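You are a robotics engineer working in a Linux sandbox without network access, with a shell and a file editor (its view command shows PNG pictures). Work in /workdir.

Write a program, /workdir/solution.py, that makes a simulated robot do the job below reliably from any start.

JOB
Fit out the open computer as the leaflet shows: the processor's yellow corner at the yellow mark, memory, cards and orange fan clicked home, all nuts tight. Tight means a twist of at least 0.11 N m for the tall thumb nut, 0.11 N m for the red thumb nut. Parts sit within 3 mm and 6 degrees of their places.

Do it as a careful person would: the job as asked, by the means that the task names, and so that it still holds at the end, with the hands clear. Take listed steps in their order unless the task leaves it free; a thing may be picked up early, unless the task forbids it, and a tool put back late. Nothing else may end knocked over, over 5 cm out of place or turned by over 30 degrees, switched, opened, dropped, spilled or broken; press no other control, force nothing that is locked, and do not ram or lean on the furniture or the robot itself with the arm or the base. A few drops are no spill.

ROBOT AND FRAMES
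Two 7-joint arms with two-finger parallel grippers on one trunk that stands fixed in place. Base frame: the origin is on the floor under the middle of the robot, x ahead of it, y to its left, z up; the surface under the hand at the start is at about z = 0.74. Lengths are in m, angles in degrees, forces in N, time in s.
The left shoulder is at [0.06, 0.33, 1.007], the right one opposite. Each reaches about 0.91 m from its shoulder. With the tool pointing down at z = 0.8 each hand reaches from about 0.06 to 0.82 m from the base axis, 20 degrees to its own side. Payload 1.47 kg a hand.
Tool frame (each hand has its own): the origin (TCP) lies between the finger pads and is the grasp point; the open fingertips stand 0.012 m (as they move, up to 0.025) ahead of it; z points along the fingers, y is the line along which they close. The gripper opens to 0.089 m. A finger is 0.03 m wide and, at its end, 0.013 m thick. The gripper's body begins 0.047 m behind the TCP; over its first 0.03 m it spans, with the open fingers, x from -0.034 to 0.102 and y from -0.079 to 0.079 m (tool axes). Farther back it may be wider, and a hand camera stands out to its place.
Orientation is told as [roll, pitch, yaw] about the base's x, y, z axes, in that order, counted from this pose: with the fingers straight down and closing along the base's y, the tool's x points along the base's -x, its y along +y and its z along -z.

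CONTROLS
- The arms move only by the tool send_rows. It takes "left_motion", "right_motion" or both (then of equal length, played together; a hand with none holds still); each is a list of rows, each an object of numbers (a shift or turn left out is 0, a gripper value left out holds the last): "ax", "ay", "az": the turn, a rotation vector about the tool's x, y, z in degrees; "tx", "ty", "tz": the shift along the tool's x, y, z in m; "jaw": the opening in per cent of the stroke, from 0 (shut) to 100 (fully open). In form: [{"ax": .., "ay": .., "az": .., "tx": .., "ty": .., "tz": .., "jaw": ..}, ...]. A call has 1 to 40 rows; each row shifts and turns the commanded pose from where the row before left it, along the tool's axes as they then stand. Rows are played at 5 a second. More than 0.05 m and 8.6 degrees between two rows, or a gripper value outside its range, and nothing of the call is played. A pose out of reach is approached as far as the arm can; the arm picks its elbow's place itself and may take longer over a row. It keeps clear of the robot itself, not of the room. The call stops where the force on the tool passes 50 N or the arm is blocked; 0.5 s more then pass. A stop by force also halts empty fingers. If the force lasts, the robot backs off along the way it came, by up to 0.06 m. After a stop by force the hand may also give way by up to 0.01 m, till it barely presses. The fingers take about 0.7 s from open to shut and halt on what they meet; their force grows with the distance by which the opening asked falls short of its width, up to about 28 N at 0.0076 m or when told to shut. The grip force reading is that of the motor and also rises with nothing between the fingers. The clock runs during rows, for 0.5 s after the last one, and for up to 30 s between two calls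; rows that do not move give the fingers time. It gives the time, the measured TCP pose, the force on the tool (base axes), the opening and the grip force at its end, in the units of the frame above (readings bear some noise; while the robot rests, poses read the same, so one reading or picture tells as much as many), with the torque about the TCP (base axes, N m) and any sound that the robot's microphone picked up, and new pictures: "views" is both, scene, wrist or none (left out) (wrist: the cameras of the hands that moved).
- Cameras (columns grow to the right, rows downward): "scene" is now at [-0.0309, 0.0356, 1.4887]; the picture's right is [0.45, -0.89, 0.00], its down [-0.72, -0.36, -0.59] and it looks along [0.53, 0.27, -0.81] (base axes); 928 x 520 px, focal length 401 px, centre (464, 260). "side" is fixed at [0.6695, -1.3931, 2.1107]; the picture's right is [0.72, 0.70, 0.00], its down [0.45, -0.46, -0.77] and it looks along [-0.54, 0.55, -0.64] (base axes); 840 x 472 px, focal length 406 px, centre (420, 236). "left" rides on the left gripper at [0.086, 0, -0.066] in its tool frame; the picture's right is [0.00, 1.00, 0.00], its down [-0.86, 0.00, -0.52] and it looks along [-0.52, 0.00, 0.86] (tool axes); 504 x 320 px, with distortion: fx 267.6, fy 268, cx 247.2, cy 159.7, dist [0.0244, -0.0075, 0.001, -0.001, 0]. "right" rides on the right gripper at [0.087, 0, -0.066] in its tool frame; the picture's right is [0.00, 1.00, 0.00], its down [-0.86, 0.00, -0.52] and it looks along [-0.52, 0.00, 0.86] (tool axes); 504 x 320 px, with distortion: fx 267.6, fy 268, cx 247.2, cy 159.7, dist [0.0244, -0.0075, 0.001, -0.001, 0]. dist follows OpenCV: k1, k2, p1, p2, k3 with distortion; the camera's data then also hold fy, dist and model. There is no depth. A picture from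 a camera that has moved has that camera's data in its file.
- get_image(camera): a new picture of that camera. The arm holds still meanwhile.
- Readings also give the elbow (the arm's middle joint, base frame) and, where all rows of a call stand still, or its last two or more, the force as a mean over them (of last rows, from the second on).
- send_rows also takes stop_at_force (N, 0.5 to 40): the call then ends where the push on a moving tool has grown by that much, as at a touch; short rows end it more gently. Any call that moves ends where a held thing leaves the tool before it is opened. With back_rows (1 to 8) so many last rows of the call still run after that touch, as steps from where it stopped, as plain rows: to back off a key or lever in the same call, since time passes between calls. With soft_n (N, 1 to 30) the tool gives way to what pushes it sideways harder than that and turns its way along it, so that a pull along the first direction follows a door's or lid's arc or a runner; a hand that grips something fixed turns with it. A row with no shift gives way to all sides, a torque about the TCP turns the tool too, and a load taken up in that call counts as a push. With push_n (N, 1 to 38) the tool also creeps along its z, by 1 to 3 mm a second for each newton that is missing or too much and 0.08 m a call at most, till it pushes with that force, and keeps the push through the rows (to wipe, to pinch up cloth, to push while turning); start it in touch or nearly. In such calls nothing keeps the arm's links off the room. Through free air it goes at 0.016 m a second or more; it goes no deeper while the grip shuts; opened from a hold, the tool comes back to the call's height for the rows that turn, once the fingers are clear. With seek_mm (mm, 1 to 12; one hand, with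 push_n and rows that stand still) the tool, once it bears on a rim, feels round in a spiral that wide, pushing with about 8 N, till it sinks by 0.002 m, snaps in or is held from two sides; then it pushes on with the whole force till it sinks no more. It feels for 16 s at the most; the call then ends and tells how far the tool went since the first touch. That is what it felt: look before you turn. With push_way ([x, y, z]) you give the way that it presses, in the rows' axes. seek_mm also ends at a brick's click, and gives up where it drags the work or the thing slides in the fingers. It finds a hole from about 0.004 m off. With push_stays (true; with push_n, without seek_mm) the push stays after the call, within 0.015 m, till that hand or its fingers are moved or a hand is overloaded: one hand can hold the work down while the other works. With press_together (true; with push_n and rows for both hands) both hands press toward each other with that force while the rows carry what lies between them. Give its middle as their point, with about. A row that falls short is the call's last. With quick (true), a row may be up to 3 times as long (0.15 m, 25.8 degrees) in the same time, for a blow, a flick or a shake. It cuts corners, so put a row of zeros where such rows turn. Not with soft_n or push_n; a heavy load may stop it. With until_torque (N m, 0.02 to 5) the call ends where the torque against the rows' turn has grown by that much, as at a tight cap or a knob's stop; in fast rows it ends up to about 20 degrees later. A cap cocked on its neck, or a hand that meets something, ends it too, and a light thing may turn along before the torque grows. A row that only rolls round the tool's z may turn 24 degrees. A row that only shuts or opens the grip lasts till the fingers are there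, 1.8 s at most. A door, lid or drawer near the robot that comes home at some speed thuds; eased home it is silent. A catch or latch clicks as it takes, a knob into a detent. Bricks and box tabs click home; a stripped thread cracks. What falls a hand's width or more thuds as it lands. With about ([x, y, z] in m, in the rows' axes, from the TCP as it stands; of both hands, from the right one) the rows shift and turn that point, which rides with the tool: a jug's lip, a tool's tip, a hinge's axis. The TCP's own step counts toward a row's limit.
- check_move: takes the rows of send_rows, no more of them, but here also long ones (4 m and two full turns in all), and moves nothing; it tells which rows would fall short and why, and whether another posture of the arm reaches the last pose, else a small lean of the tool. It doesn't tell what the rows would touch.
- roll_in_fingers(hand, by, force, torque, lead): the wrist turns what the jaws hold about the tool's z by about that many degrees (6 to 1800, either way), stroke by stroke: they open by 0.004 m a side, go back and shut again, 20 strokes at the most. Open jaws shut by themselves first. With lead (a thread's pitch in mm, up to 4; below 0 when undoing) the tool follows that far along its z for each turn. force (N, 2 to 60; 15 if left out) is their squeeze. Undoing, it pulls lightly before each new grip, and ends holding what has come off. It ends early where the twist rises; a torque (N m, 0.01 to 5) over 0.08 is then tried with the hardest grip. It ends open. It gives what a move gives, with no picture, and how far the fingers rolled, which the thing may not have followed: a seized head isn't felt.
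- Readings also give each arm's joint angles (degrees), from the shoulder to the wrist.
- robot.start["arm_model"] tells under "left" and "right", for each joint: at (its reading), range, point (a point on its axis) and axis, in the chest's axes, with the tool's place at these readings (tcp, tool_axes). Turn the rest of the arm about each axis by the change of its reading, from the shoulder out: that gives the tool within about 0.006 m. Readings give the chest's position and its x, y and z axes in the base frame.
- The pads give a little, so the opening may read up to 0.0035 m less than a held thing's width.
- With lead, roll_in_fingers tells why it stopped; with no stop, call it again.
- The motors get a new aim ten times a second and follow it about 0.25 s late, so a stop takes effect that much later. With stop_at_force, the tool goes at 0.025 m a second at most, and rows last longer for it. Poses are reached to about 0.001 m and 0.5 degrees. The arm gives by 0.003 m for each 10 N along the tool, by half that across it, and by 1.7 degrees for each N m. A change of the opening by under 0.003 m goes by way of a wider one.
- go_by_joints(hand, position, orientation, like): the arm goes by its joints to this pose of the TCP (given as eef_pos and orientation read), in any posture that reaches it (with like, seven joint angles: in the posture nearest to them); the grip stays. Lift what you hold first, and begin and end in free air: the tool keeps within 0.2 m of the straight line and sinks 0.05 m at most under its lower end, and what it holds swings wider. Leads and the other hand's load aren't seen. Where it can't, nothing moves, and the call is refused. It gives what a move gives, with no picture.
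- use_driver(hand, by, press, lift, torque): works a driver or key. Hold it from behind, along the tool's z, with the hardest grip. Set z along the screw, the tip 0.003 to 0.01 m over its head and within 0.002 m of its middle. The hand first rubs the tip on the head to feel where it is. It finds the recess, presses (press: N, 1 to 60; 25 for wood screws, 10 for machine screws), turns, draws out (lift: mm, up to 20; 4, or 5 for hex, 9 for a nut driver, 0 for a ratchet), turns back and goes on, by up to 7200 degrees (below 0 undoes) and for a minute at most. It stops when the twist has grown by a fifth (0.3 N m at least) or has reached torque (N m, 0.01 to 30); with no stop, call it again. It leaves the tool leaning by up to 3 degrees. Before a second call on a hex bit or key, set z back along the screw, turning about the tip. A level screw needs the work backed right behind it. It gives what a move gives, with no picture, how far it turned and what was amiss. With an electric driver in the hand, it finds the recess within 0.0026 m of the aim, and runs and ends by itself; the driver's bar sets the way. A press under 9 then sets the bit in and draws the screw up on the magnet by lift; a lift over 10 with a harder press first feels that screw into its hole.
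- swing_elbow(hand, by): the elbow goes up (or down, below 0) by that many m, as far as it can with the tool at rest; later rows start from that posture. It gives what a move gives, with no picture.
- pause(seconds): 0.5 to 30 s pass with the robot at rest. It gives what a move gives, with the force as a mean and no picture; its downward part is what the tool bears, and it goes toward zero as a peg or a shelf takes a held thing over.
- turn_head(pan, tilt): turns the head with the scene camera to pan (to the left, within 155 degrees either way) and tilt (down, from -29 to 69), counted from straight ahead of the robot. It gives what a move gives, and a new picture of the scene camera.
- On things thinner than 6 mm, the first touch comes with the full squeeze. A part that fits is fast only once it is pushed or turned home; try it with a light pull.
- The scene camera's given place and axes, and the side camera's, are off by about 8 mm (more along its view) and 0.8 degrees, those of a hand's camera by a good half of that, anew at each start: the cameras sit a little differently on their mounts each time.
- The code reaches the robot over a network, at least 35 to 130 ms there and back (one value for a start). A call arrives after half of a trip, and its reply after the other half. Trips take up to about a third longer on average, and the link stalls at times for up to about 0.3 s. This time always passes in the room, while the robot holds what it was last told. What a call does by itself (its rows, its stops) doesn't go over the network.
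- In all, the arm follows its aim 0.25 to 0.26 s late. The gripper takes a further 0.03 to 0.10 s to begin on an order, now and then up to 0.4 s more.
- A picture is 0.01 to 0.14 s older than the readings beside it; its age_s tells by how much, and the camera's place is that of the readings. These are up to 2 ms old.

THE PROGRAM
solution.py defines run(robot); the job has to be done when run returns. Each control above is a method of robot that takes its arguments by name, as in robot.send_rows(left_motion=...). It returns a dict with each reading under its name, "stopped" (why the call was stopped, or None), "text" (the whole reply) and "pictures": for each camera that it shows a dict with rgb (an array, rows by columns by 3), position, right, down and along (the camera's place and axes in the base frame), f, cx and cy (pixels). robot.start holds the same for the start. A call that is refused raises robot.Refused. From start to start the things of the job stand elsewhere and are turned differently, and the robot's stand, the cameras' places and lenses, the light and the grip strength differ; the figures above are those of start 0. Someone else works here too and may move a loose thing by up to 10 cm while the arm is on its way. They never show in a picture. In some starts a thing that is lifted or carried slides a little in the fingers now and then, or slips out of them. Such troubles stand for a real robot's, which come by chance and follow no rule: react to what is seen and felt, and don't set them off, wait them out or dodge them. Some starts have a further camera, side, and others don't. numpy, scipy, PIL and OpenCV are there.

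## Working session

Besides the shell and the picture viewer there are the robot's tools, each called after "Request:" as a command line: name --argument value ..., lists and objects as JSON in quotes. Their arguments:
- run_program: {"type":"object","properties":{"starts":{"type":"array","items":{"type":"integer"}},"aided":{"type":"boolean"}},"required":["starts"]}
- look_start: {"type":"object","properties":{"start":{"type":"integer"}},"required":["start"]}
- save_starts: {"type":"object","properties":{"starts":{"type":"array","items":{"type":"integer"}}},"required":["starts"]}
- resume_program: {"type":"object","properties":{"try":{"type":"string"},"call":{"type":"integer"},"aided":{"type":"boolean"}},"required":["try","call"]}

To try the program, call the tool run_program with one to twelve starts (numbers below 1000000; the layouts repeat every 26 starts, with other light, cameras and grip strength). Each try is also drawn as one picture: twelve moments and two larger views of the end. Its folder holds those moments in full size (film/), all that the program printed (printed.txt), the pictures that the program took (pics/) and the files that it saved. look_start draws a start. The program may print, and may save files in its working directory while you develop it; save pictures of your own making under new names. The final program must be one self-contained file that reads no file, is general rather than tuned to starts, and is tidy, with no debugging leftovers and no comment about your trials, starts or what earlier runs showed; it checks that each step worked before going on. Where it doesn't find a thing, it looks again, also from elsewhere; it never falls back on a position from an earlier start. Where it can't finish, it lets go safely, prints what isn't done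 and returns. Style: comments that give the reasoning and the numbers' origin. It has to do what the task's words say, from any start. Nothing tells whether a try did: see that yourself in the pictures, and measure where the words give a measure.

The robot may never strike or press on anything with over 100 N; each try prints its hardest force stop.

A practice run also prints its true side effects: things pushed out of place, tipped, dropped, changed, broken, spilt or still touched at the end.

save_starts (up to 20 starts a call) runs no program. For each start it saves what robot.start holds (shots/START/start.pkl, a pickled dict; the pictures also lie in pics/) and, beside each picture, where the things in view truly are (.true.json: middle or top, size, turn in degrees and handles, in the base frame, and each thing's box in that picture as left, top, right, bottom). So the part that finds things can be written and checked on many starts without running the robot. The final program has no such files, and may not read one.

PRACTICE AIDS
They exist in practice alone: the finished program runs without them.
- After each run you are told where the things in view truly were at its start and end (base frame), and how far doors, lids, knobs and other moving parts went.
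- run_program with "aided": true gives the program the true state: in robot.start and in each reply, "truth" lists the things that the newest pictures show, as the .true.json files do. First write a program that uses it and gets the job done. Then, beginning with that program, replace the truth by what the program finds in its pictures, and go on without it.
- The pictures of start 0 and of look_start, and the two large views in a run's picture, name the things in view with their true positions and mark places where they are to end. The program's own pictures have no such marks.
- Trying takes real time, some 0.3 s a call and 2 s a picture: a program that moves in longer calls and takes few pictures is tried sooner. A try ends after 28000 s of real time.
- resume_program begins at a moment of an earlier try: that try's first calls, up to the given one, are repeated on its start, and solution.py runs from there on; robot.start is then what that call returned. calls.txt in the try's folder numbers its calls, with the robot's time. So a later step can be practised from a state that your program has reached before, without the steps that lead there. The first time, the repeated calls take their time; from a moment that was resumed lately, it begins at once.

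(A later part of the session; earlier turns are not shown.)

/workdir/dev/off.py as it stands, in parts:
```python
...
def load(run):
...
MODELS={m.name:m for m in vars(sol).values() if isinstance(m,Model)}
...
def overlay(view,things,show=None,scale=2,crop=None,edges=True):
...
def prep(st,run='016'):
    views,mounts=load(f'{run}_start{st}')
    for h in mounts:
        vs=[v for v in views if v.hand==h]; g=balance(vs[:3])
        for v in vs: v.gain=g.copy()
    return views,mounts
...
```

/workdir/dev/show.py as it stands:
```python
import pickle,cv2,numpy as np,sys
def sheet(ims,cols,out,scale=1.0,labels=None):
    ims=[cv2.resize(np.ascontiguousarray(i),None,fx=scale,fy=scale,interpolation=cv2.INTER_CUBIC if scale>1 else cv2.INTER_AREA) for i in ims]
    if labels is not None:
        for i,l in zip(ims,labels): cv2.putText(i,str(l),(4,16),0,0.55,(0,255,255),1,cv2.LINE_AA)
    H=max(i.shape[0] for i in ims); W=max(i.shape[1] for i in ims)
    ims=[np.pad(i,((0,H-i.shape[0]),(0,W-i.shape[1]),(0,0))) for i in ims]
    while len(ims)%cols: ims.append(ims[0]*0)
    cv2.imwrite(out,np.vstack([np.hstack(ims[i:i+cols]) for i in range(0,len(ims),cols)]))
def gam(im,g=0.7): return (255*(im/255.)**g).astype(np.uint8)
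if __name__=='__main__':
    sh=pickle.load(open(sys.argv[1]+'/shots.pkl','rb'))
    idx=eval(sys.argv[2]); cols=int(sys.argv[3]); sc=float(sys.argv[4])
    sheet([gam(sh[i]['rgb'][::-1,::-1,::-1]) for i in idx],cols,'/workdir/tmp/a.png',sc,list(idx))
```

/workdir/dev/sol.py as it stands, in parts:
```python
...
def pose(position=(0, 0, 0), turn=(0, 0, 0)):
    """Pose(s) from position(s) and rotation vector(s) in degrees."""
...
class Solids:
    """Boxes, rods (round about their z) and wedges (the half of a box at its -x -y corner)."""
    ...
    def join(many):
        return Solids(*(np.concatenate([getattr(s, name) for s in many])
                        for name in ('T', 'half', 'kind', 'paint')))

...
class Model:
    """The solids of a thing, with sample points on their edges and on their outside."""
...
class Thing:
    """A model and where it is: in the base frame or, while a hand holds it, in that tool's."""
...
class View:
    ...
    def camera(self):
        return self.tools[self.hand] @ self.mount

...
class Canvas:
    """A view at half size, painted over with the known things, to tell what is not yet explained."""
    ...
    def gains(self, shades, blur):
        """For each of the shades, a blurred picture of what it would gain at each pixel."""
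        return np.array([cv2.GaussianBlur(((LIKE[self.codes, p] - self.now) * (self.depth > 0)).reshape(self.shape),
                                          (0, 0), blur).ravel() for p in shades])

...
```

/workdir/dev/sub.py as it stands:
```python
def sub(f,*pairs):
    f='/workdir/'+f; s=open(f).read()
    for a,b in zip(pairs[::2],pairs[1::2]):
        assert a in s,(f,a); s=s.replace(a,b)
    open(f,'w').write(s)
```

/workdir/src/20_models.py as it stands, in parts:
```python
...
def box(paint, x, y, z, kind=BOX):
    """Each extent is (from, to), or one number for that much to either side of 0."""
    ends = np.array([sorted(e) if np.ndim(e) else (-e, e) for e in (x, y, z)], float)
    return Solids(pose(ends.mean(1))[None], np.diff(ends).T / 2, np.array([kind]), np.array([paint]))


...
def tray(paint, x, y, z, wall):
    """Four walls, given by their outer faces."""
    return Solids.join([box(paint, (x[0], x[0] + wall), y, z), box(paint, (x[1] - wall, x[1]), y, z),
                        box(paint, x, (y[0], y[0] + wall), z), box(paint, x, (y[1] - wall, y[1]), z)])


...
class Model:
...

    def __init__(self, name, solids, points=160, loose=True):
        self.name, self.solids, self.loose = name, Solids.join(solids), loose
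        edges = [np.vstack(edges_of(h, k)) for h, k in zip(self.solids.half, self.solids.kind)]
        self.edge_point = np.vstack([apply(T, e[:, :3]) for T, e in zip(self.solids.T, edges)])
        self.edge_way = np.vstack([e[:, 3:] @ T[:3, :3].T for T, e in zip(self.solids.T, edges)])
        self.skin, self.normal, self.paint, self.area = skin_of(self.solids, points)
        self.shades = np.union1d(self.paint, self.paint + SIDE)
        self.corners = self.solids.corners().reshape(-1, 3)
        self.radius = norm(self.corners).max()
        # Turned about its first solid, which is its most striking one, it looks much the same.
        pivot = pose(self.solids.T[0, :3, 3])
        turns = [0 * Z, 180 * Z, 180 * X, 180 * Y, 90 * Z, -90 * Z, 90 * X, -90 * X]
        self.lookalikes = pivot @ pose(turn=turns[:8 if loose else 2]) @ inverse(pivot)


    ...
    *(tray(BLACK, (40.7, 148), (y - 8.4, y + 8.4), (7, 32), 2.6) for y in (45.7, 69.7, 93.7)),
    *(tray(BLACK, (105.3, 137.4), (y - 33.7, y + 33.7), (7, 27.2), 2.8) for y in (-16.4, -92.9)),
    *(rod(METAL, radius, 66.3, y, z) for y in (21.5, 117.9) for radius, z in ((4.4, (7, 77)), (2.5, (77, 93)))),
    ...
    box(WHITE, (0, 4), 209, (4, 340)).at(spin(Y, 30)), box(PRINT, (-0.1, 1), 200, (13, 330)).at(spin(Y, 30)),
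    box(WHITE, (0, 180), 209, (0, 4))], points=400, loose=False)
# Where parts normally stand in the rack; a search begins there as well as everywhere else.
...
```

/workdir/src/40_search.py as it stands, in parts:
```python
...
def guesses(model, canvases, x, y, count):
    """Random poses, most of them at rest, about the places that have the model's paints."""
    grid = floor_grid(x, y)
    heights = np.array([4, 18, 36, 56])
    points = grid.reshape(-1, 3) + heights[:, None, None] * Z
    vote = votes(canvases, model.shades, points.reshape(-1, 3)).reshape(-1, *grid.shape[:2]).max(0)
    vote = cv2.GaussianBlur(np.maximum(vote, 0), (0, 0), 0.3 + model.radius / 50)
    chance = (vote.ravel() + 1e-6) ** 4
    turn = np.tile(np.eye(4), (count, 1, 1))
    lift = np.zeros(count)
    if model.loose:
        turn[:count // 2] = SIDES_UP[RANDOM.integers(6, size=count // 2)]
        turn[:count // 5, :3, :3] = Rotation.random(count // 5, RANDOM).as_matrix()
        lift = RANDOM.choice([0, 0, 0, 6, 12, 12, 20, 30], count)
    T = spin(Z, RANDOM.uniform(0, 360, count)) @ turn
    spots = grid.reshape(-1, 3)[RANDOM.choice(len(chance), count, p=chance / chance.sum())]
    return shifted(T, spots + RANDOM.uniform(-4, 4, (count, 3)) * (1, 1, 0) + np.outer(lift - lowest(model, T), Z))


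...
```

```bash
cd /workdir && cat dev/off.py tmp/s.py dev/pal.py dev/palfit.py dev/build.sh dev/sub.py tmp/t2.py
```

```text
"""offline helpers: load recorded shots as Views"""
import sys,pickle,time; sys.path.insert(0,'/workdir/dev')
import os; os.system('/workdir/dev/build.sh')
from sol import *
import sol
from show import sheet,gam
np.set_printoptions(precision=2,suppress=True,linewidth=160)
def tool_of(p,o):
    T=pose(np.array(p)*1e3); T[:3,:3]=Rotation.from_euler('xyz',o,degrees=True).as_matrix()@np.diag([-1.,1,-1]); return T
def cam_of(p):
    M=np.array([p['right'],p['down'],p['along']]).T; U,S,V=np.linalg.svd(M); T=pose(np.array(p['position'])*1e3); T[:3,:3]=U@V; return T
def load(run):
    sh=pickle.load(open(f'/workdir/runs/{run}/shots.pkl','rb')); views=[]; mounts={}
    for p in sh:
        l=p.get('last'); h=p['hand']
        if l: tools={k:tool_of(l[k+'_eef_pos'],l[k+'_orientation']) for k in('left','right')}; w={k:l[k+'_width']*1e3 for k in tools}
        else: tools={h:tool_of(p['tcp'],p['ori'])}; w={h:p['width']*1e3}
        if h not in mounts: mounts[h]=inverse(tools[h])@cam_of(p)
        g=[]
        for k in tools:
            g+=[fingers(w[k]).at(tools[k]),PALM.at(tools[k])]+([CAMERA.at(tools[k])] if k!=h else [])
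        g=Solids.join(g); g.half=g.half+1
        v=View(p,h,tools,g,mounts[h]); v.tag=p['tag']; v.truth=p['truth'] or []; v.raw=p; views.append(v)
    return views,mounts
MODELS={m.name:m for m in vars(sol).values() if isinstance(m,Model)}
def truth_list(views):
    out=[]
    for v in views:
        for t in v.truth:
            if not any(o['name']==t['name'] and np.linalg.norm(np.subtract(o['centre'],t['centre']))<0.006 for o in out): out.append(t)
    return out
def from_truth(t):
    n=t['name']; c=np.array(t['centre'])*1e3
    if n=='open computer case': return Thing(CASE,pose((c[0],c[1],740),Z*t['yaw']))
    if n not in MODELS: return None
    return Thing(MODELS[n],pose(c,Z*(t['yaw']+(90 if n=='clamp bar' else 0))))
def overlay(view,things,show=None,scale=2,crop=None,edges=True):
    im=cv2.resize(gam(view.rgb[...,::-1]),None,fx=scale,fy=scale,interpolation=cv2.INTER_CUBIC)
    things=[t for t in things if t.T is not None]
    solids,owner=view.scene(things)
    if edges:
        W,H=view.size*scale
        x0,y0,x1,y1=(0,0,W,H) if crop is None else np.array(crop)*scale
        g=np.stack(np.meshgrid(np.arange(x0,x1),np.arange(y0,y1)),-1); px=((g+0.5)/scale-0.5).reshape(-1,2)
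        idx=np.concatenate([cast(view.rays(px[i:i+20000]),solids)[1] for i in range(0,len(px),20000)]).reshape(g.shape[:2])
        e=np.zeros(idx.shape,bool); e[:-1]|=idx[1:]!=idx[:-1]; e[:,:-1]|=idx[:,1:]!=idx[:,:-1]
        e&=(g.sum(-1)//2)%2==0
        im=im[y0:y1,x0:x1].copy(); im[e]=(255,0,255)
    elif crop is not None:
        x0,y0,x1,y1=np.array(crop)*scale; im=im[y0:y1,x0:x1]
    return np.ascontiguousarray(im[::-1,::-1])
def crop_of(view,thing,pad=12):
    px=view.project(apply(inverse(view.camera)@thing.place(view.tools),thing.model.corners))
    lo=np.clip(px.min(0)-pad,0,view.size-2).astype(int); hi=np.clip(px.max(0)+pad,lo+2,view.size).astype(int)
    return (*lo,*hi)
def prep(st,run='016'):
    views,mounts=load(f'{run}_start{st}')
    for h in mounts:
        vs=[v for v in views if v.hand==h]; g=balance(vs[:3])
        for v in vs: v.gain=g.copy()
    return views,mounts
STS=(0,1,2,4,5,7,10,12,15,17,18,21)
def refine(model,data,rounds=3,reach=3,sig=1.5,refit=None,minw=3):
    """data: list of (thing, views, others); moves the faces of the model's solids"""
    S=model.solids; n=len(S); tot=np.zeros((n,6)); T0=S.T.copy(); h0=S.half.copy()
    for it in range(rounds):
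        H=np.zeros((n,6,6)); g=np.zeros((n,6))
        for thing,views,others in data:
            for v in views:
                known=[thing]+[t for t in others if t is not thing and t.T is not None]
                solids,owner=v.scene(known); pts,nr,pa=outline(v,thing,solids,owner)
                if not len(pts): continue
                T=inverse(v.camera)@thing.place(v.tools); p=apply(T,pts)
                miss,clear=find_edges(v,v.project(p),nr,pa,reach); w=clear/(1+(2*miss/reach)**2)**2
                pull=nr*v.focal/p[:,2:]; pull=np.column_stack([pull,-np.sum(pull*p[:,:2],1)/p[:,2]])@T[:3,:3]
                loc=apply(inverse(S.T),pts)/S.half[:,None]
                for k in range(n):
                    l=loc[k]; pl=pull@S.T[k,:3,:3]; J=np.zeros((len(l),6)); ins=np.abs(l).max(1)<1+1e-5
                    if S.kind[k]==ROD:
                        on=ins&(np.abs(norm(l[:,:2])-1)<1e-5); J[:,0]=pl[:,0]; J[:,1]=pl[:,1]; J[:,2]=(pl[:,:2]*l[:,:2]).sum(1)
                        J[:,4]=pl[:,2]*(l[:,2]<-1+1e-5); J[:,5]=pl[:,2]*(l[:,2]>1-1e-5)
                    else:
                        on=ins&((np.abs(l)>1-1e-5).sum(1)>=(2 if S.kind[k]==BOX else 1))
                        J[:,0::2]=pl*(1-l)/2; J[:,1::2]=pl*(1+l)/2
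                    H[k]+=J[on].T@(J[on]*w[on,None]); g[k]+=J[on].T@(w*miss)[on]
        lam=np.maximum(minw,np.einsum('nii->n',H)*0.004)[:,None]
        tot+=np.linalg.solve(H+np.eye(6)*lam[:,None],(g-tot*lam)[...,None])[...,0]
        for k in range(n):
            d=tot[k]
            if S.kind[k]==ROD: c=np.array([d[0],d[1],(d[4]+d[5])/2]); h=np.array([d[2],d[2],(d[5]-d[4])/2])
            else: c=(d[0::2]+d[1::2])/2; h=(d[1::2]-d[0::2])/2
            S.T[k]=T0[k]@pose(c); S.half[k]=np.maximum(h0[k]+h,0.05)
        model.__init__(model.name,[S],len(model.skin)); S=model.solids
        if refit: refit()
    names='ANY CLOTH GREEN BLUE RED YELLOW ORANGE WOOD BLACK DARK METAL WHITE TEAL GOLD'.split()
    old=Solids(T0,h0,S.kind,S.paint).corners(); new=S.corners()
    for k in range(n):
        if np.trace(H[k])<20: continue
        print(f'{model.name[:8]:8} {k:2} {names[S.paint[k]//2]:6}','BRW'[S.kind[k]],' '.join(f'({new[k,:,a].min():.1f},{new[k,:,a].max():.1f})' for a in range(3)),' d',' '.join(f'{x:+.1f}' for a in range(3) for x in (new[k,:,a].min()-old[k,:,a].min(),new[k,:,a].max()-old[k,:,a].max())),int(np.trace(H[k])))
def calibrated(st):
    views,mounts=prep(st); L=truth_list(views); T=[from_truth(t) for t in L]
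    for t,l in zip(T,L): t.truth=l
    case=[t for t in T if t.model is CASE][0]
    cv=[v for v in views if v.hand=='left' and v.tag in('high','case')]
    fit([case],cv,T,[LEVEL],reaches=(16,12,8,5),calibrate=True)
    fit([case],cv,T,[LEVEL],reaches=(4,3,2),shaky=True,calibrate=True)
    return views,mounts,T,case,cv
ORDER=[LEAFLET,RACK,PEG_BOARD,GRAPHICS,TOP_FAN,BAR,SUPPLY,CASE_FAN,CASE_FAN,DISK,DISK,DISK,MEMORY,MEMORY,SINK,NETWORK,TALL_NUT,TALL_NUT,RED_NUT,RED_NUT,PROCESSOR]
def versus(t,L):
    n='open computer case' if t.model is CASE else t.model.name
    c=[l for l in L if l['name']==n]
    tilt=angle(t.T[:3,2],Z); yaw=np.degrees(np.arctan2(t.T[1,0],t.T[0,0]))
    if not c: return f'at {t.T[:3,3]} yaw {yaw:.1f} tilt {tilt:.0f}'
    l=min(c,key=lambda l:norm(np.array(l['centre'])*1e3-t.T[:3,3]))
    return f"d {t.T[:3,3]-np.array(l['centre'])*1e3} yaw {yaw:.0f}/{l['yaw']:.0f} tilt {tilt:.0f}/{l['tilt']}"
def survey(st,order=ORDER,verbose=True):
    views,mounts=prep(st); L=truth_list(views); lv=[v for v in views if v.hand=='left']
    t0=time.process_time()
    table=find_table(lv); c=table.model.corners; x,y=np.array([c.min(0),c.max(0)]).T[:2]
    if verbose: print('start',st,'table',x,y)
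    W=[table]
    hv=[v for v in lv if v.tag in('high','case')]
    case,g,m=search(CASE,[Canvas(v,W) for v in hv[:3]],W,x,y); W.append(case)
    fit([case],hv,W,[LEVEL],reaches=(16,12,8,5),calibrate=True)
    fit([case],hv,W,[LEVEL],reaches=(4,3,2),shaky=True,calibrate=True)
    if verbose: print('case',round(g,2),round(m,2),versus(case,L),round(time.process_time()-t0,1))
    C=[Canvas(v,W) for v in lv if v.tag!='case']; res=[]
    for model in order:
        t0=time.process_time()
        seeds=[(r.T@spin(Z,[0,180]))[:,None]@RACK_SLOTS[model] for r in W if r.model is RACK and model in RACK_SLOTS]
        t,g,m=search(model,C,W,x,y,seeds); W.append(t); res.append((t,g,m))
        for c in C: c.paint(t,True)
        if verbose: print(f'{model.name:15} {g:.2f} {m:.2f}',versus(t,L),round(time.process_time()-t0,1))
    return views,W,L,res
def seeded(st):
    """world from the truth where upright, else by search"""
    views,mounts,T,case,cv=calibrated(st); lv=[v for v in views if v.hand=='left']
    table=find_table(lv); c=table.model.corners; x,y=np.array([c.min(0),c.max(0)]).T[:2]
    case.T=at_rest(case); fit([case],cv,T,[LEVEL],reaches=(4,3,2),shaky=True,calibrate=True)
    W=[table,case]+[t for t in T if t is not case and t.truth['tilt']==0 and t.model not in(PROCESSOR,)]
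    C=[Canvas(v,W) for v in lv if v.tag!='case']; todo=list(ORDER)
    for t in W[2:]: todo.remove(t.model)
    for model in todo:
        t,g,m=search(model,C,W,x,y); W.append(t)
        for c in C: c.paint(t,True)
    for t in W[2:]:
        if hasattr(t,'truth'): fit([t],facing(t,lv),W,[PIN],(4,3,2))
    joint(W,lv)
    return views,W
def is_level(t): return norm(apply(t.T,t.model.corners)-apply(at_rest(t),t.model.corners)).max()<0.3
def joint(W,lv,reaches=(3,2)):
    fit(W[1:],lv,W,[PIN if is_level(t) or hasattr(t,'truth') else LOOSE for t in W[1:]],reaches=reaches,shaky=True,calibrate=True)
def save_world(st,views,W):
    pickle.dump(dict(mounts={v.hand:v.mount for v in views},tools=[v.tools for v in views],table=W[0].model.corners,W=[(t.model.name,t.T,getattr(t,'truth',None)) for t in W[1:]]),open(f'/workdir/tmp/w{st}.pkl','wb'))
def load_world(st):
    views,mounts=prep(st); d=pickle.load(open(f'/workdir/tmp/w{st}.pkl','rb'))
    for h in mounts: mounts[h][:]=d['mounts'][h]
    for v,t in zip(views,d['tools']): v.tools=t
    c=d['table']; W=[Thing(Model('table',[box(CLOTH,*np.array([c.min(0),c.max(0)]).T)],1),np.eye(4))]+[Thing(MODELS[n],T) for n,T,l in d['W']]
    for t,(n,T,l) in zip(W[1:],d['W']):
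        if l: t.truth=l
    return views,W
PIN=LEVEL
import sys; sys.path.insert(0,'/workdir/dev')
from off import *
for st in STS[int(sys.argv[1])::2]:
    t0=time.process_time(); views,W,L,res=survey(st,verbose=False); lv=[v for v in views if v.hand=='left']; joint(W,lv)
    print(st,round(time.process_time()-t0),versus(W[1],L))
    for t,g,m in res:
        s=versus(t,L); bad=s.startswith('d') and (max(abs(float(x)) for x in s.split('[')[1].split(']')[0].split())>2.5)
        if bad or g<0.7 or m<0.3 and t.model.loose or t.model is RACK and (t.T[0,0]<0) or t.model is PEG_BOARD and abs(t.T[1,0]+1)>0.1 or t.model in(RED_NUT,TALL_NUT,PROCESSOR,TOP_FAN,SINK) and t.T[2,2]<0.7: print(f'    {t.model.name} {g:.1f} {m:.2f}',s)
    pickle.dump([(t.model.name,t.T,g,m) for t,g,m in res],open(f'tmp/res{st}.pkl','wb'))
    for t in W: pass
    save_world(st+1000,views,W)
import sys; sys.path.insert(0,'/workdir/dev')
from off import *
from collections import defaultdict
NAMES='ANY CLOTH GREEN BLUE RED YELLOW ORANGE WOOD BLACK DARK METAL WHITE TEAL GOLD'.split()
def good(t,L):
    if not t.model.loose or t.model.name=='table': return True
    c=[l for l in L if l['name']==t.model.name]
    return hasattr(t,'truth') or any(norm(np.array(l['centre'])*1e3-t.T[:3,3])<3 for l in c) or t.model is RED_NUT and not c
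D=defaultdict(list); rng=np.random.default_rng(0); EX=[]
def harvest(v,W,ok,key):
    px,col=v.grid(2); solids,owner=v.scene(W); d,hit,sh=v.render(px,solids); own=np.append(owner,-1)[hit]
    lab=(sh+100*(own==owner[-1])).reshape(160,252).astype(np.uint8); k=np.ones((2,2))
    core=np.ones(lab.shape,bool)
    for a,b in ((0,1),(1,0),(0,-1),(-1,0)): core&=(np.roll(lab,(a,b),(0,1))==lab)|(rng.random(lab.shape)<0.35)
    core=core.ravel()&(own!=owner[-1])&(own>=0); f=features(np.clip(col*v.gain,0,255))
    for o in np.unique(own[core]):
        if not ok[o]: continue
        for s in np.unique(sh[core&(own==o)]):
            m=np.flatnonzero(core&(own==o)&(sh==s)); m=rng.permutation(m)[:max(1,int(len(m)**0.7))]
            D[s].append((W[o].model.name,key,f[m]))
if __name__=='__main__':
  for st in STS:
    views,W=load_world(st); L=truth_list(views); ok=[good(t,L) for t in W]
    for i,v in enumerate(views):
        if v.hand=='left': harvest(v,W,ok,(st,i))
  pickle.dump(dict(D),open('tmp/pal.pkl','wb'))
  med={s:np.median(np.vstack([f for _,_,f in D[s]])[:,2]) for s in D}
  for st in STS[:6]:
    print(st,np.array([np.median(np.concatenate([f[:,2]-med[s] for s in D for n,k,f in D[s] if k==(st,i)])) for i in range(18)]))
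import sys,pickle,numpy as np,glob
from collections import defaultdict
NAMES='ANY CLOTH GREEN BLUE RED YELLOW ORANGE WOOD BLACK DARK METAL WHITE TEAL GOLD'.split()
D=defaultdict(list)
for f in glob.glob('/workdir/tmp/pal*.pkl'):
    for s,l in pickle.load(open(f,'rb')).items(): D[s]+=l
rng=np.random.default_rng(0)
def data(s,N=6000):
    by=defaultdict(list)
    for n,k,f in D.get(s,[]): by[n].append(f)
    by={n:np.vstack(f) for n,f in by.items()}
    if not by: return np.zeros((0,3))
    w={n:min(len(f),1500)**0.7 for n,f in by.items()}; W=sum(w.values()); N=min(N,4*sum(map(len,by.values())))
    return np.vstack([f[rng.integers(len(f),size=int(N*w[n]/W))] for n,f in by.items()])
def em(f,K):
    best=None
    for t in range(5):
        mu=f[rng.integers(len(f),size=K)].copy(); sd=np.tile(f.std(0),(K,1)); pi=np.ones(K)/K
        for it in range(40):
            d=(((f[:,None]-mu)/sd)**2).sum(-1); p=pi/sd.prod(1)*(1+d/8)**-5.5; ll=np.log(p.sum(1)+0.05).mean(); r=p/(p.sum(1,keepdims=True)+0.05); u=r*11/(8+d)
            pi=r.sum(0)/r.sum(); mu=u.T@f/u.sum(0)[:,None]; sd=np.sqrt(np.einsum('nk,nki->ki',u,(f[:,None]-mu)**2)/r.sum(0)[:,None]+np.array([0.018,0.018,0.12])**2)
        if best is None or ll>best[0]: best=(ll,pi,mu,sd)
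    return best
out=[]
for s in range(2,28):
    a,b=data(s),data(s^1); f=np.vstack([a,b[rng.permutation(len(b))[:max(150,2000-len(a))]]])
    res=[em(f,K) for K in (1,2,3)]; K=0
    while K<2 and res[K+1][0]-res[K][0]>0.2: K+=1
    ll,pi,mu,sd=res[K]; o=np.argsort(-pi)
    name=NAMES[s//2]+(' + SIDE' if s%2 else '')
    print(name,len(a),np.round([r[0] for r in res],2),file=sys.stderr)
    g=lambda v:', '.join(f'{x:.2f}'.replace('-0.00','0.00') for x in v)
    out+=[f'    ({name}, {pi[k]:.2f}, ({g(mu[k])}), ({g(sd[k])})),' for k in o]
s=open('/workdir/src/25_colours.py').read(); a=s.index('PALETTE = ['); b=s.index('CLOTH_COLOUR =')
s=s[:a]+'PALETTE = [\n'+'\n'.join(out)+'\n]\n'+s[b:]
s=s.replace("    density[1::2] = density[::2]\n","")
open('/workdir/src/25_colours.py','w').write(s); print('\n'.join(out))
#!/bin/bash
cd /workdir; python - <<'P'
import glob
open('dev/sol.py','w').write('\n\n'.join(open(f).read().strip('\n')+'\n' for f in sorted(glob.glob('src/*.py'))))
P
def sub(f,*pairs):
    f='/workdir/'+f; s=open(f).read()
    for a,b in zip(pairs[::2],pairs[1::2]):
        assert a in s,(f,a); s=s.replace(a,b)
    open(f,'w').write(s)
import sys; sys.path.insert(0,'/workdir/dev')
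from off import *
ims=[]
for st,idx in ((2,(0,2,16)),(12,(1,11,17))):
    views,W=load_world(st); 
    r=pickle.load(open(f'tmp/res{st}.pkl','rb')); print([t.T[:3,3] for t in W if t.model is LEAFLET],r[0][1][:3,3],turn_of(r[0][1]),r[0][2:])
    for i in idx:
        v=views[i]; c=Canvas(v,W); g=c.gains(range(GREEN,PRINT),1).max(0).reshape(160,252)
        ims+=[overlay(v,W,scale=1),cv2.resize(cv2.applyColorMap(np.clip(g*40,0,255).astype(np.uint8),cv2.COLORMAP_INFERNO),None,fx=2,fy=2)[::-1,::-1]]
sheet(ims,4,'tmp/a.png',0.85)
```

```bash
cd /workdir && python - <<'P'
import sys; sys.path.insert(0,'dev')
from sub import sub
sub('src/20_models.py',
"def __init__(self, name, solids, points=160, loose=True):\n        self.name, self.solids, self.loose = name, Solids.join(solids), loose",
"def __init__(self, name, solids, points=160, loose=True, yaw=180):\n        self.name, self.solids, self.loose, self.yaw = name, Solids.join(solids), loose, yaw",
"pose(turn=turns[:8 if loose else 2])","pose(turn=turns[:8 if loose else 1 + yaw // 180])",
"box(WHITE, (0, 180), 209, (0, 4))], points=400, loose=False)","box(WHITE, (0, 180), 209, (0, 4))], points=400, loose=False, yaw=15)",
"    *(tray(BLACK, (105.3","    *(box(BLACK, (43, 146), (y - 6, y + 6), (7, 7.1)) for y in (45.7, 69.7, 93.7)),\n    *(tray(BLACK, (105.3")
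sub('src/40_search.py',"RANDOM.uniform(0, 360, count)","RANDOM.uniform(-model.yaw, model.yaw, count)")
P
(python tmp/s.py 0 > tmp/o0 2>&1 &); python tmp/s.py 1 > tmp/o1 2>&1; sleep 15; cat tmp/o0 tmp/o1
```

```text
0 40 d [  0.07  -0.81 -46.99] yaw -88/-88 tilt 0/0
    rack 0.2 0.26 at [514.89 634.06 740.  ] yaw -0.4 tilt 0
    disk drive 1.5 0.00 d [-45.42 234.21   4.17] yaw -3/-90 tilt 60/0
    processor 0.1 0.38 d [0.43 1.25 2.6 ] yaw 126/142 tilt 41/39
2 42 d [  0.48  -0.57 -47.  ] yaw -90/-90 tilt 0/0
    rack -0.1 0.21 at [633.53 598.25 740.  ] yaw 4.7 tilt 0
    orange fan 0.4 0.41 d [ 0.1  -0.11  0.35] yaw 43/-137 tilt 1/0
    case fan 0.1 0.27 d [103.48  36.26 -14.33] yaw 43/-6 tilt 88/0
    disk drive -0.3 0.37 d [-18.71  -0.51   9.23] yaw 93/-85 tilt 59/0
    disk drive 1.2 0.01 d [-238.92  220.72   16.72] yaw -163/-85 tilt 104/0
    network card -0.2 0.29 d [ -54.81 -578.23  -17.31] yaw 6/-85 tilt 86/0
    red thumb nut 1.7 0.50 at [876.54 131.09 750.77] yaw 96.0 tilt 106
5 44 d [ -0.15   0.15 -47.  ] yaw -90/-90 tilt 0/0
    rack 0.3 0.27 at [481.94 625.99 740.  ] yaw 1.2 tilt 0
    orange fan 1.1 0.12 d [-105.85   50.6    16.34] yaw -20/120 tilt 122/0
    case fan 0.7 0.34 d [ 72.14 -98.61 -21.11] yaw -79/100 tilt 89/0
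    heat sink 0.0 0.15 d [ 74.77 -87.45  15.16] yaw -59/0 tilt 119/0
    processor 1.0 0.66 d [ 0.34 -2.02 -2.52] yaw -160/-162 tilt 16/18
10 44 d [ -0.2  -0.4 -47. ] yaw -90/-90 tilt 0/0
    rack -0.5 0.25 at [472.46 571.42 740.  ] yaw -0.6 tilt 0
    disk drive -0.4 0.16 d [ 132.83 -553.13  -16.72] yaw 12/-91 tilt 161/0
    heat sink 0.9 0.07 d [ 33.27 609.62  43.33] yaw -94/2 tilt 86/0
    red thumb nut 1.4 0.52 d [  66.65 -101.1    10.66] yaw -169/143 tilt 63/0
    processor 0.4 0.66 d [-1.29 -1.73 -0.49] yaw -179/-180 tilt 9/20
15 42 d [  0.58  -0.33 -47.  ] yaw -87/-87 tilt 0/0
    rack 0.6 0.23 at [514.11 547.58 740.  ] yaw 1.3 tilt 0
    orange fan 0.3 0.47 d [ 0.04 -1.01  0.5 ] yaw 99/-171 tilt 0/0
18 38 d [ -0.13   0.36 -47.  ] yaw 90/90 tilt 0/0
    rack 0.2 0.19 at [514.12 564.73 740.  ] yaw -3.6 tilt 0
    case fan 0.3 0.34 d [150.88 -32.26 -17.6 ] yaw -100/89 tilt 90/0
    heat sink 1.0 0.24 d [380.3  183.47  21.08] yaw -65/17 tilt 50/0
1 43 d [  0.39  -0.5  -47.  ] yaw -91/-92 tilt 0/0
    rack 0.3 0.21 at [567.05 585.72 740.  ] yaw -0.5 tilt 0
    power supply 1.8 0.41 d [ 3.51 -1.14  1.62] yaw -82/98 tilt 2/0
    case fan 0.3 0.27 d [141.74 -13.56 -10.5 ] yaw 107/-72 tilt 89/0
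    case fan 0.8 0.40 d [ 2.66 -1.61  1.11] yaw -74/-74 tilt 86/0
    memory stick -0.7 0.10 d [ 87.25 -95.52 -10.28] yaw 90/-1 tilt 34/0
    memory stick 1.5 0.61 d [ 0.64 -2.96  1.45] yaw 179/-1 tilt 1/0
    heat sink -0.7 0.20 d [-137.58   17.19   17.12] yaw 50/12 tilt 97/0
    tall thumb nut 1.6 0.49 d [ 2.69  1.72 -1.51] yaw -173/26 tilt 4/0
    tall thumb nut 1.7 0.48 d [ 1.63  2.04 -2.92] yaw -116/115 tilt 1/0
    red thumb nut 1.6 0.56 at [802.31 -22.45 752.54] yaw 51.4 tilt 100
4 42 d [ -0.29  -0.8  -47.  ] yaw -95/-95 tilt 0/0
    rack 0.6 0.26 at [520.35 553.89 740.  ] yaw -4.7 tilt 0
    case fan 0.1 0.23 d [182.69   2.11 -22.18] yaw 63/-81 tilt 90/0
    heat sink 0.1 0.14 d [-227.23  -69.94    6.36] yaw 7/-9 tilt 94/0
    red thumb nut 1.6 0.72 d [ -42.8  -147.7    -2.76] yaw 60/-143 tilt 80/0
    processor -0.2 0.56 d [-1.11  1.68 -9.16] yaw -163/-171 tilt 13/39
7 44 d [  0.83   0.19 -47.  ] yaw -85/-86 tilt 0/0
    rack 0.0 0.17 at [561.44 546.62 740.  ] yaw 1.8 tilt 0
    case fan 0.2 0.31 d [152.1  -14.86 -18.21] yaw 173/44 tilt 86/0
    heat sink -0.4 0.35 d [-162.49  -63.39   14.59] yaw -41/-6 tilt 94/0
    network card 0.7 0.36 d [ 0.73 -0.48  0.76] yaw -88/-88 tilt 2/0
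    tall thumb nut 2.1 0.92 d [ 6.02 -0.21 -3.55] yaw -123/-168 tilt 3/0
12 42 d [  0.05  -0.43 -47.  ] yaw -95/-96 tilt 0/0
    rack -0.3 0.19 at [578.28 593.19 740.  ] yaw -3.9 tilt 0
    graphics card 1.7 0.45 d [ 1.57  2.73 -0.95] yaw -94/-94 tilt 3/0
    case fan -0.1 0.13 d [195.43 503.58  -4.06] yaw 6/-85 tilt 94/0
    disk drive 0.7 0.45 d [-4.99  3.14 -6.84] yaw -93/-94 tilt 32/0
    disk drive 0.9 0.43 d [ 3.42 -2.65 -2.82] yaw 86/-94 tilt 2/0
    memory stick 2.0 0.53 d [-0.12 -3.29 -1.62] yaw -4/-4 tilt 1/0
    heat sink 1.4 0.47 d [ 6.    2.27 -3.78] yaw 85/82 tilt 3/0
    network card -1.2 0.19 d [-119.19 -524.09   -5.83] yaw 62/-94 tilt 89/0
    red thumb nut 1.4 0.44 d [1.34 2.66 0.98] yaw 85/-47 tilt 30/0
    red thumb nut 1.1 0.46 d [ 7.25 -2.83 -7.19] yaw 135/-111 tilt 3/0
    processor 0.8 0.54 d [ 3.17  0.01 -2.18] yaw -179/180 tilt 8/0
17 41 d [  1.15  -0.05 -47.  ] yaw -91/-91 tilt 0/0
    peg board 2.2 0.64 at [765.58  30.95 740.  ] yaw 90.4 tilt 0
    case fan 0.2 0.17 d [125.34  29.11 -18.93] yaw -154/-91 tilt 89/0
    case fan 0.7 0.16 d [ 2.95 20.17 -1.39] yaw 22/-91 tilt 98/0
    disk drive -0.8 0.29 d [-15.56   0.37   6.94] yaw 98/-89 tilt 50/0
    memory stick -2.4 0.06 d [ -5.91 138.52  27.21] yaw 53/1 tilt 89/0
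21 40 d [  0.56  -0.5  -47.  ] yaw -91/-91 tilt 0/0
    rack -0.2 0.25 at [527.01 548.68 740.  ] yaw 0.9 tilt 0
    heat sink 0.7 0.61 d [ 0.07 -0.65  0.5 ] yaw 94/95 tilt 0/0
    red thumb nut 1.9 0.57 d [ 5.72 -0.9  -2.96] yaw -102/88 tilt 77/90
    red thumb nut 1.7 0.64 d [ 2.91 -3.02  1.63] yaw -151/77 tilt 83/0
    processor -0.9 0.06 d [205.77 334.51  18.6 ] yaw -107/136 tilt 123/0
```

```bash
cd /workdir && cat > tmp/t2.py <<'P'
import sys; sys.path.insert(0,'/workdir/dev')
from off import *
ims=[]
for a in sys.argv[1:]:
    st,idx=a.split(':'); st=int(st)
    views,mounts=prep(st); d=pickle.load(open(f'/workdir/tmp/w{st+1000}.pkl','rb'))
    for h in mounts: mounts[h][:]=d['mounts'][h]
    for v,t in zip(views,d['tools']): v.tools=t
    c=d['table']; W=[Thing(Model('table',[box(CLOTH,*np.array([c.min(0),c.max(0)]).T)],1),np.eye(4))]+[Thing(MODELS[n],T) for n,T,l in d['W']]
    for i in map(int,idx.split(',')):
        v=views[i]; c=Canvas(v,W); g=c.gains(range(GREEN,PRINT),1).max(0).reshape(160,252)
        ims+=[overlay(v,W,scale=1),cv2.resize(cv2.applyColorMap(np.clip(g*40,0,255).astype(np.uint8),cv2.COLORMAP_INFERNO),None,fx=2,fy=2)[::-1,::-1]]
sheet(ims,4,'tmp/a.png',0.95)
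P
python tmp/t2.py 7:0,14 1:0,14 12:1,11; python - <<'P'
import sys; sys.path.insert(0,'/workdir/dev')
from off import *
v,m=prep(7)
for i,x in enumerate(v): print(i,x.tag,x.hand,x.tools[x.hand][:3,3].round(),x.camera[:3,3].round(),x.camera[:3,2])
P
```

```text
0 high left [ 454.  274. 1099.] [ 389.  218. 1166.] [ 0.4   0.33 -0.85]
1 high left [ 480.  299. 1109.] [ 538.  300. 1201.] [-0.2   0.   -0.98]
2 high left [ 485.  356. 1100.] [ 418.  410. 1166.] [ 0.4  -0.33 -0.85]
3 case left [489. 265. 915.] [422. 319. 981.] [ 0.4  -0.33 -0.86]
4 case left [495. 238. 909.] [493. 311. 989.] [-0.   -0.36 -0.93]
5 case left [463. 227. 959.] [ 503.  268. 1051.] [-0.14 -0.13 -0.98]
6 case left [461. 259. 902.] [527. 260. 988.] [-0.28  0.   -0.96]
7 case left [516. 239. 961.] [ 578.  179. 1028.] [-0.36  0.37 -0.86]
8 case left [496. 280. 910.] [498. 208. 990.] [ 0.    0.36 -0.93]
9 case left [487. 253. 916.] [423. 196. 982.] [ 0.39  0.34 -0.86]
10 left left [671. 588. 982.] [ 621.  526. 1056.] [ 0.29  0.34 -0.9 ]
11 left left [450. 665. 984.] [ 452.  592. 1064.] [ 0.    0.36 -0.93]
12 left left [381. 642. 978.] [ 432.  614. 1070.] [-0.16  0.09 -0.98]
13 left left [538. 620. 972.] [ 587.  620. 1069.] [-0.11  0.   -0.99]
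14 left left [499. 594. 983.] [ 497.  660. 1070.] [ 0.   -0.28 -0.96]
15 right left [500.  18. 981.] [ 499.   98. 1055.] [-0.   -0.44 -0.9 ]
16 right left [358.  -9. 974.] [ 407.    1. 1070.] [-0.11 -0.02 -0.99]
17 right left [581.  29. 967.] [ 620.   16. 1067.] [-0.02  0.01 -1.  ]
18 right left [602.  88. 938.] [ 613.   83. 1046.] [ 0.21 -0.12 -0.97]
19 right left [551.  43. 982.] [ 552.  -29. 1063.] [ 0.    0.36 -0.93]
20 rcase right [392. 166. 940.] [ 416.  187. 1045.] [ 0.05  0.04 -1.  ]
21 rright right [ 586.  -57. 1063.] [ 605.  -45. 1170.] [ 0.13  0.07 -0.99]
22 rright right [500.   4. 981.] [ 500.  -70. 1063.] [-0.    0.37 -0.93]
```

View /workdir/tmp/a.png

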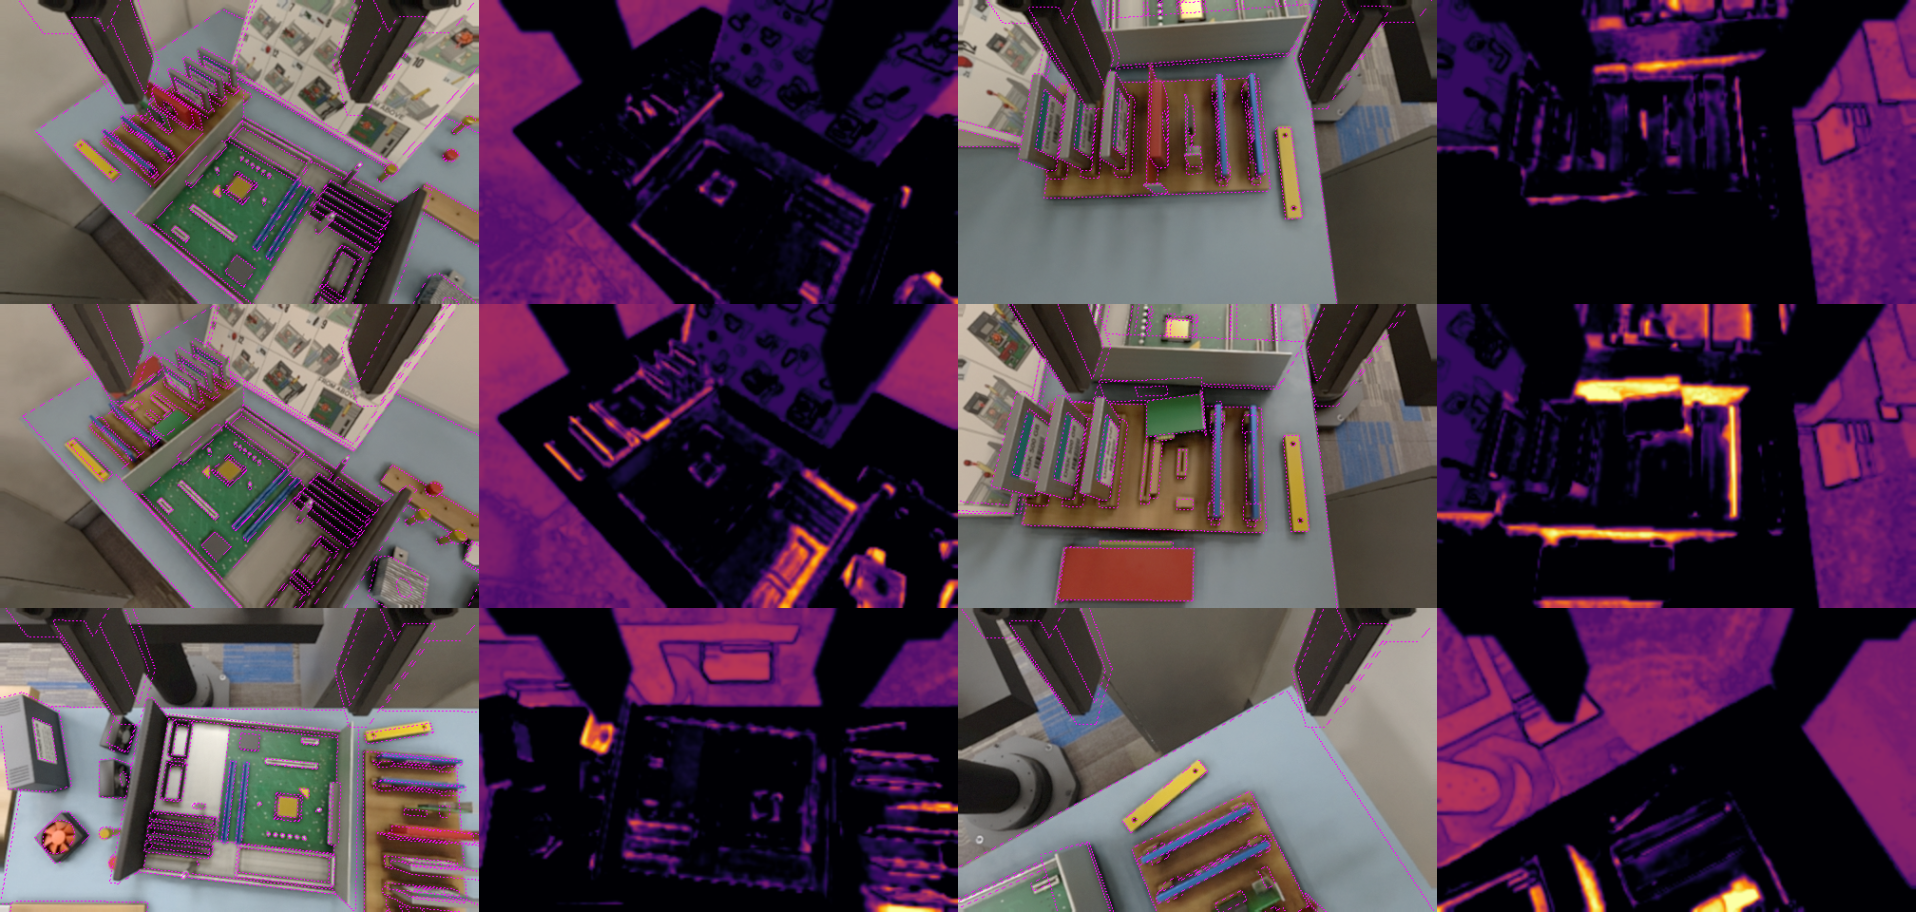

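```bash
cd /workdir && cat > tmp/t3.py <<'P'
import sys,pickle,numpy as np
D=pickle.load(open('/workdir/tmp/pal.pkl','rb'))
for s,name in ((2,'cloth'),(20,'metal'),(21,'metalside'),(4,'green'),(14,'wood'),(22,'white')):
    f=np.vstack([f for n,k,f in D[s] if n in('table','case','rack','leaflet')])
    print(name,len(f))
    for lo in np.arange(2.8,5.6,0.3):
        m=(f[:,2]>=lo)&(f[:,2]<lo+0.3)
        if m.sum()>20: print(f'  {lo:.1f} {m.mean():.3f}',np.median(f[m,:2],0).round(2),(np.subtract(*np.percentile(f[m,:2],[84,16],axis=0))/2).round(2))
P
python tmp/t3.py
```

```text
cloth 125310
  2.8 0.001 [-0.11  0.01] [0.09 0.1 ]
  3.1 0.002 [-0.16  0.02] [0.07 0.07]
  3.4 0.005 [-0.17  0.04] [0.06 0.05]
  3.7 0.009 [-0.19  0.06] [0.04 0.05]
  4.0 0.028 [-0.18  0.07] [0.03 0.03]
  4.3 0.103 [-0.18  0.1 ] [0.02 0.02]
  4.6 0.455 [-0.18  0.11] [0.01 0.01]
  4.9 0.388 [-0.18  0.11] [0.01 0.01]
  5.2 0.008 [-0.16  0.11] [0.04 0.03]
metal 47817
  2.8 0.014 [ 0.08 -0.18] [0.06 0.1 ]
  3.1 0.020 [ 0.08 -0.24] [0.06 0.09]
  3.4 0.028 [ 0.07 -0.23] [0.05 0.08]
  3.7 0.043 [ 0.05 -0.2 ] [0.04 0.07]
  4.0 0.079 [ 0.02 -0.16] [0.03 0.06]
  4.3 0.169 [ 0.  -0.1] [0.02 0.04]
  4.6 0.292 [-0.01 -0.07] [0.02 0.03]
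  4.9 0.241 [-0.03 -0.03] [0.01 0.02]
  5.2 0.095 [-0.04 -0.01] [0.01 0.01]
  5.5 0.009 [-0.04 -0.  ] [0.02 0.01]
metalside 34424
  2.8 0.010 [ 0.08 -0.29] [0.3  0.18]
  3.1 0.027 [ 0.02 -0.35] [0.23 0.16]
  3.4 0.055 [ 0.02 -0.29] [0.16 0.14]
  3.7 0.121 [ 0.02 -0.24] [0.1  0.11]
  4.0 0.296 [-0.04 -0.16] [0.08 0.1 ]
  4.3 0.339 [-0.07 -0.12] [0.06 0.07]
  4.6 0.095 [-0.06 -0.06] [0.08 0.08]
  4.9 0.040 [-0.04 -0.03] [0.06 0.06]
  5.2 0.011 [-0.04 -0.01] [0.02 0.02]
  5.5 0.001 [-0.03  0.  ] [0.03 0.01]
green 53740
  2.8 0.007 [-0.63 -0.52] [0.23 0.15]
  3.1 0.029 [-0.78 -0.59] [0.21 0.13]
  3.4 0.075 [-0.84 -0.57] [0.23 0.1 ]
  3.7 0.206 [-0.76 -0.52] [0.19 0.08]
  4.0 0.420 [-0.68 -0.42] [0.15 0.07]
  4.3 0.197 [-0.5 -0.3] [0.15 0.08]
  4.6 0.046 [-0.26 -0.13] [0.08 0.05]
  4.9 0.014 [-0.16 -0.05] [0.05 0.04]
  5.2 0.004 [-0.09  0.  ] [0.02 0.02]
  5.5 0.000 [0. 0.] [0.03 0.  ]
wood 23187
  2.8 0.039 [ 0.44 -0.31] [0.11 0.13]
  3.1 0.092 [ 0.47 -0.44] [0.09 0.13]
  3.4 0.138 [ 0.46 -0.54] [0.07 0.13]
  3.7 0.170 [ 0.39 -0.63] [0.07 0.14]
  4.0 0.259 [ 0.29 -0.63] [0.05 0.11]
  4.3 0.237 [ 0.24 -0.52] [0.03 0.1 ]
  4.6 0.047 [ 0.2  -0.42] [0.03 0.08]
white 7633
  2.8 0.007 [ 0.18 -0.63] [0.09 0.21]
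  3.1 0.008 [ 0.13 -0.52] [0.07 0.24]
  3.4 0.014 [ 0.09 -0.37] [0.04 0.11]
  3.7 0.027 [ 0.06 -0.28] [0.03 0.07]
  4.0 0.048 [ 0.04 -0.2 ] [0.03 0.05]
  4.3 0.086 [ 0.01 -0.14] [0.02 0.03]
  4.6 0.148 [-0.  -0.1] [0.02 0.03]
  4.9 0.509 [-0.01 -0.06] [0.01 0.01]
  5.2 0.142 [-0.02 -0.05] [0.02 0.01]
```

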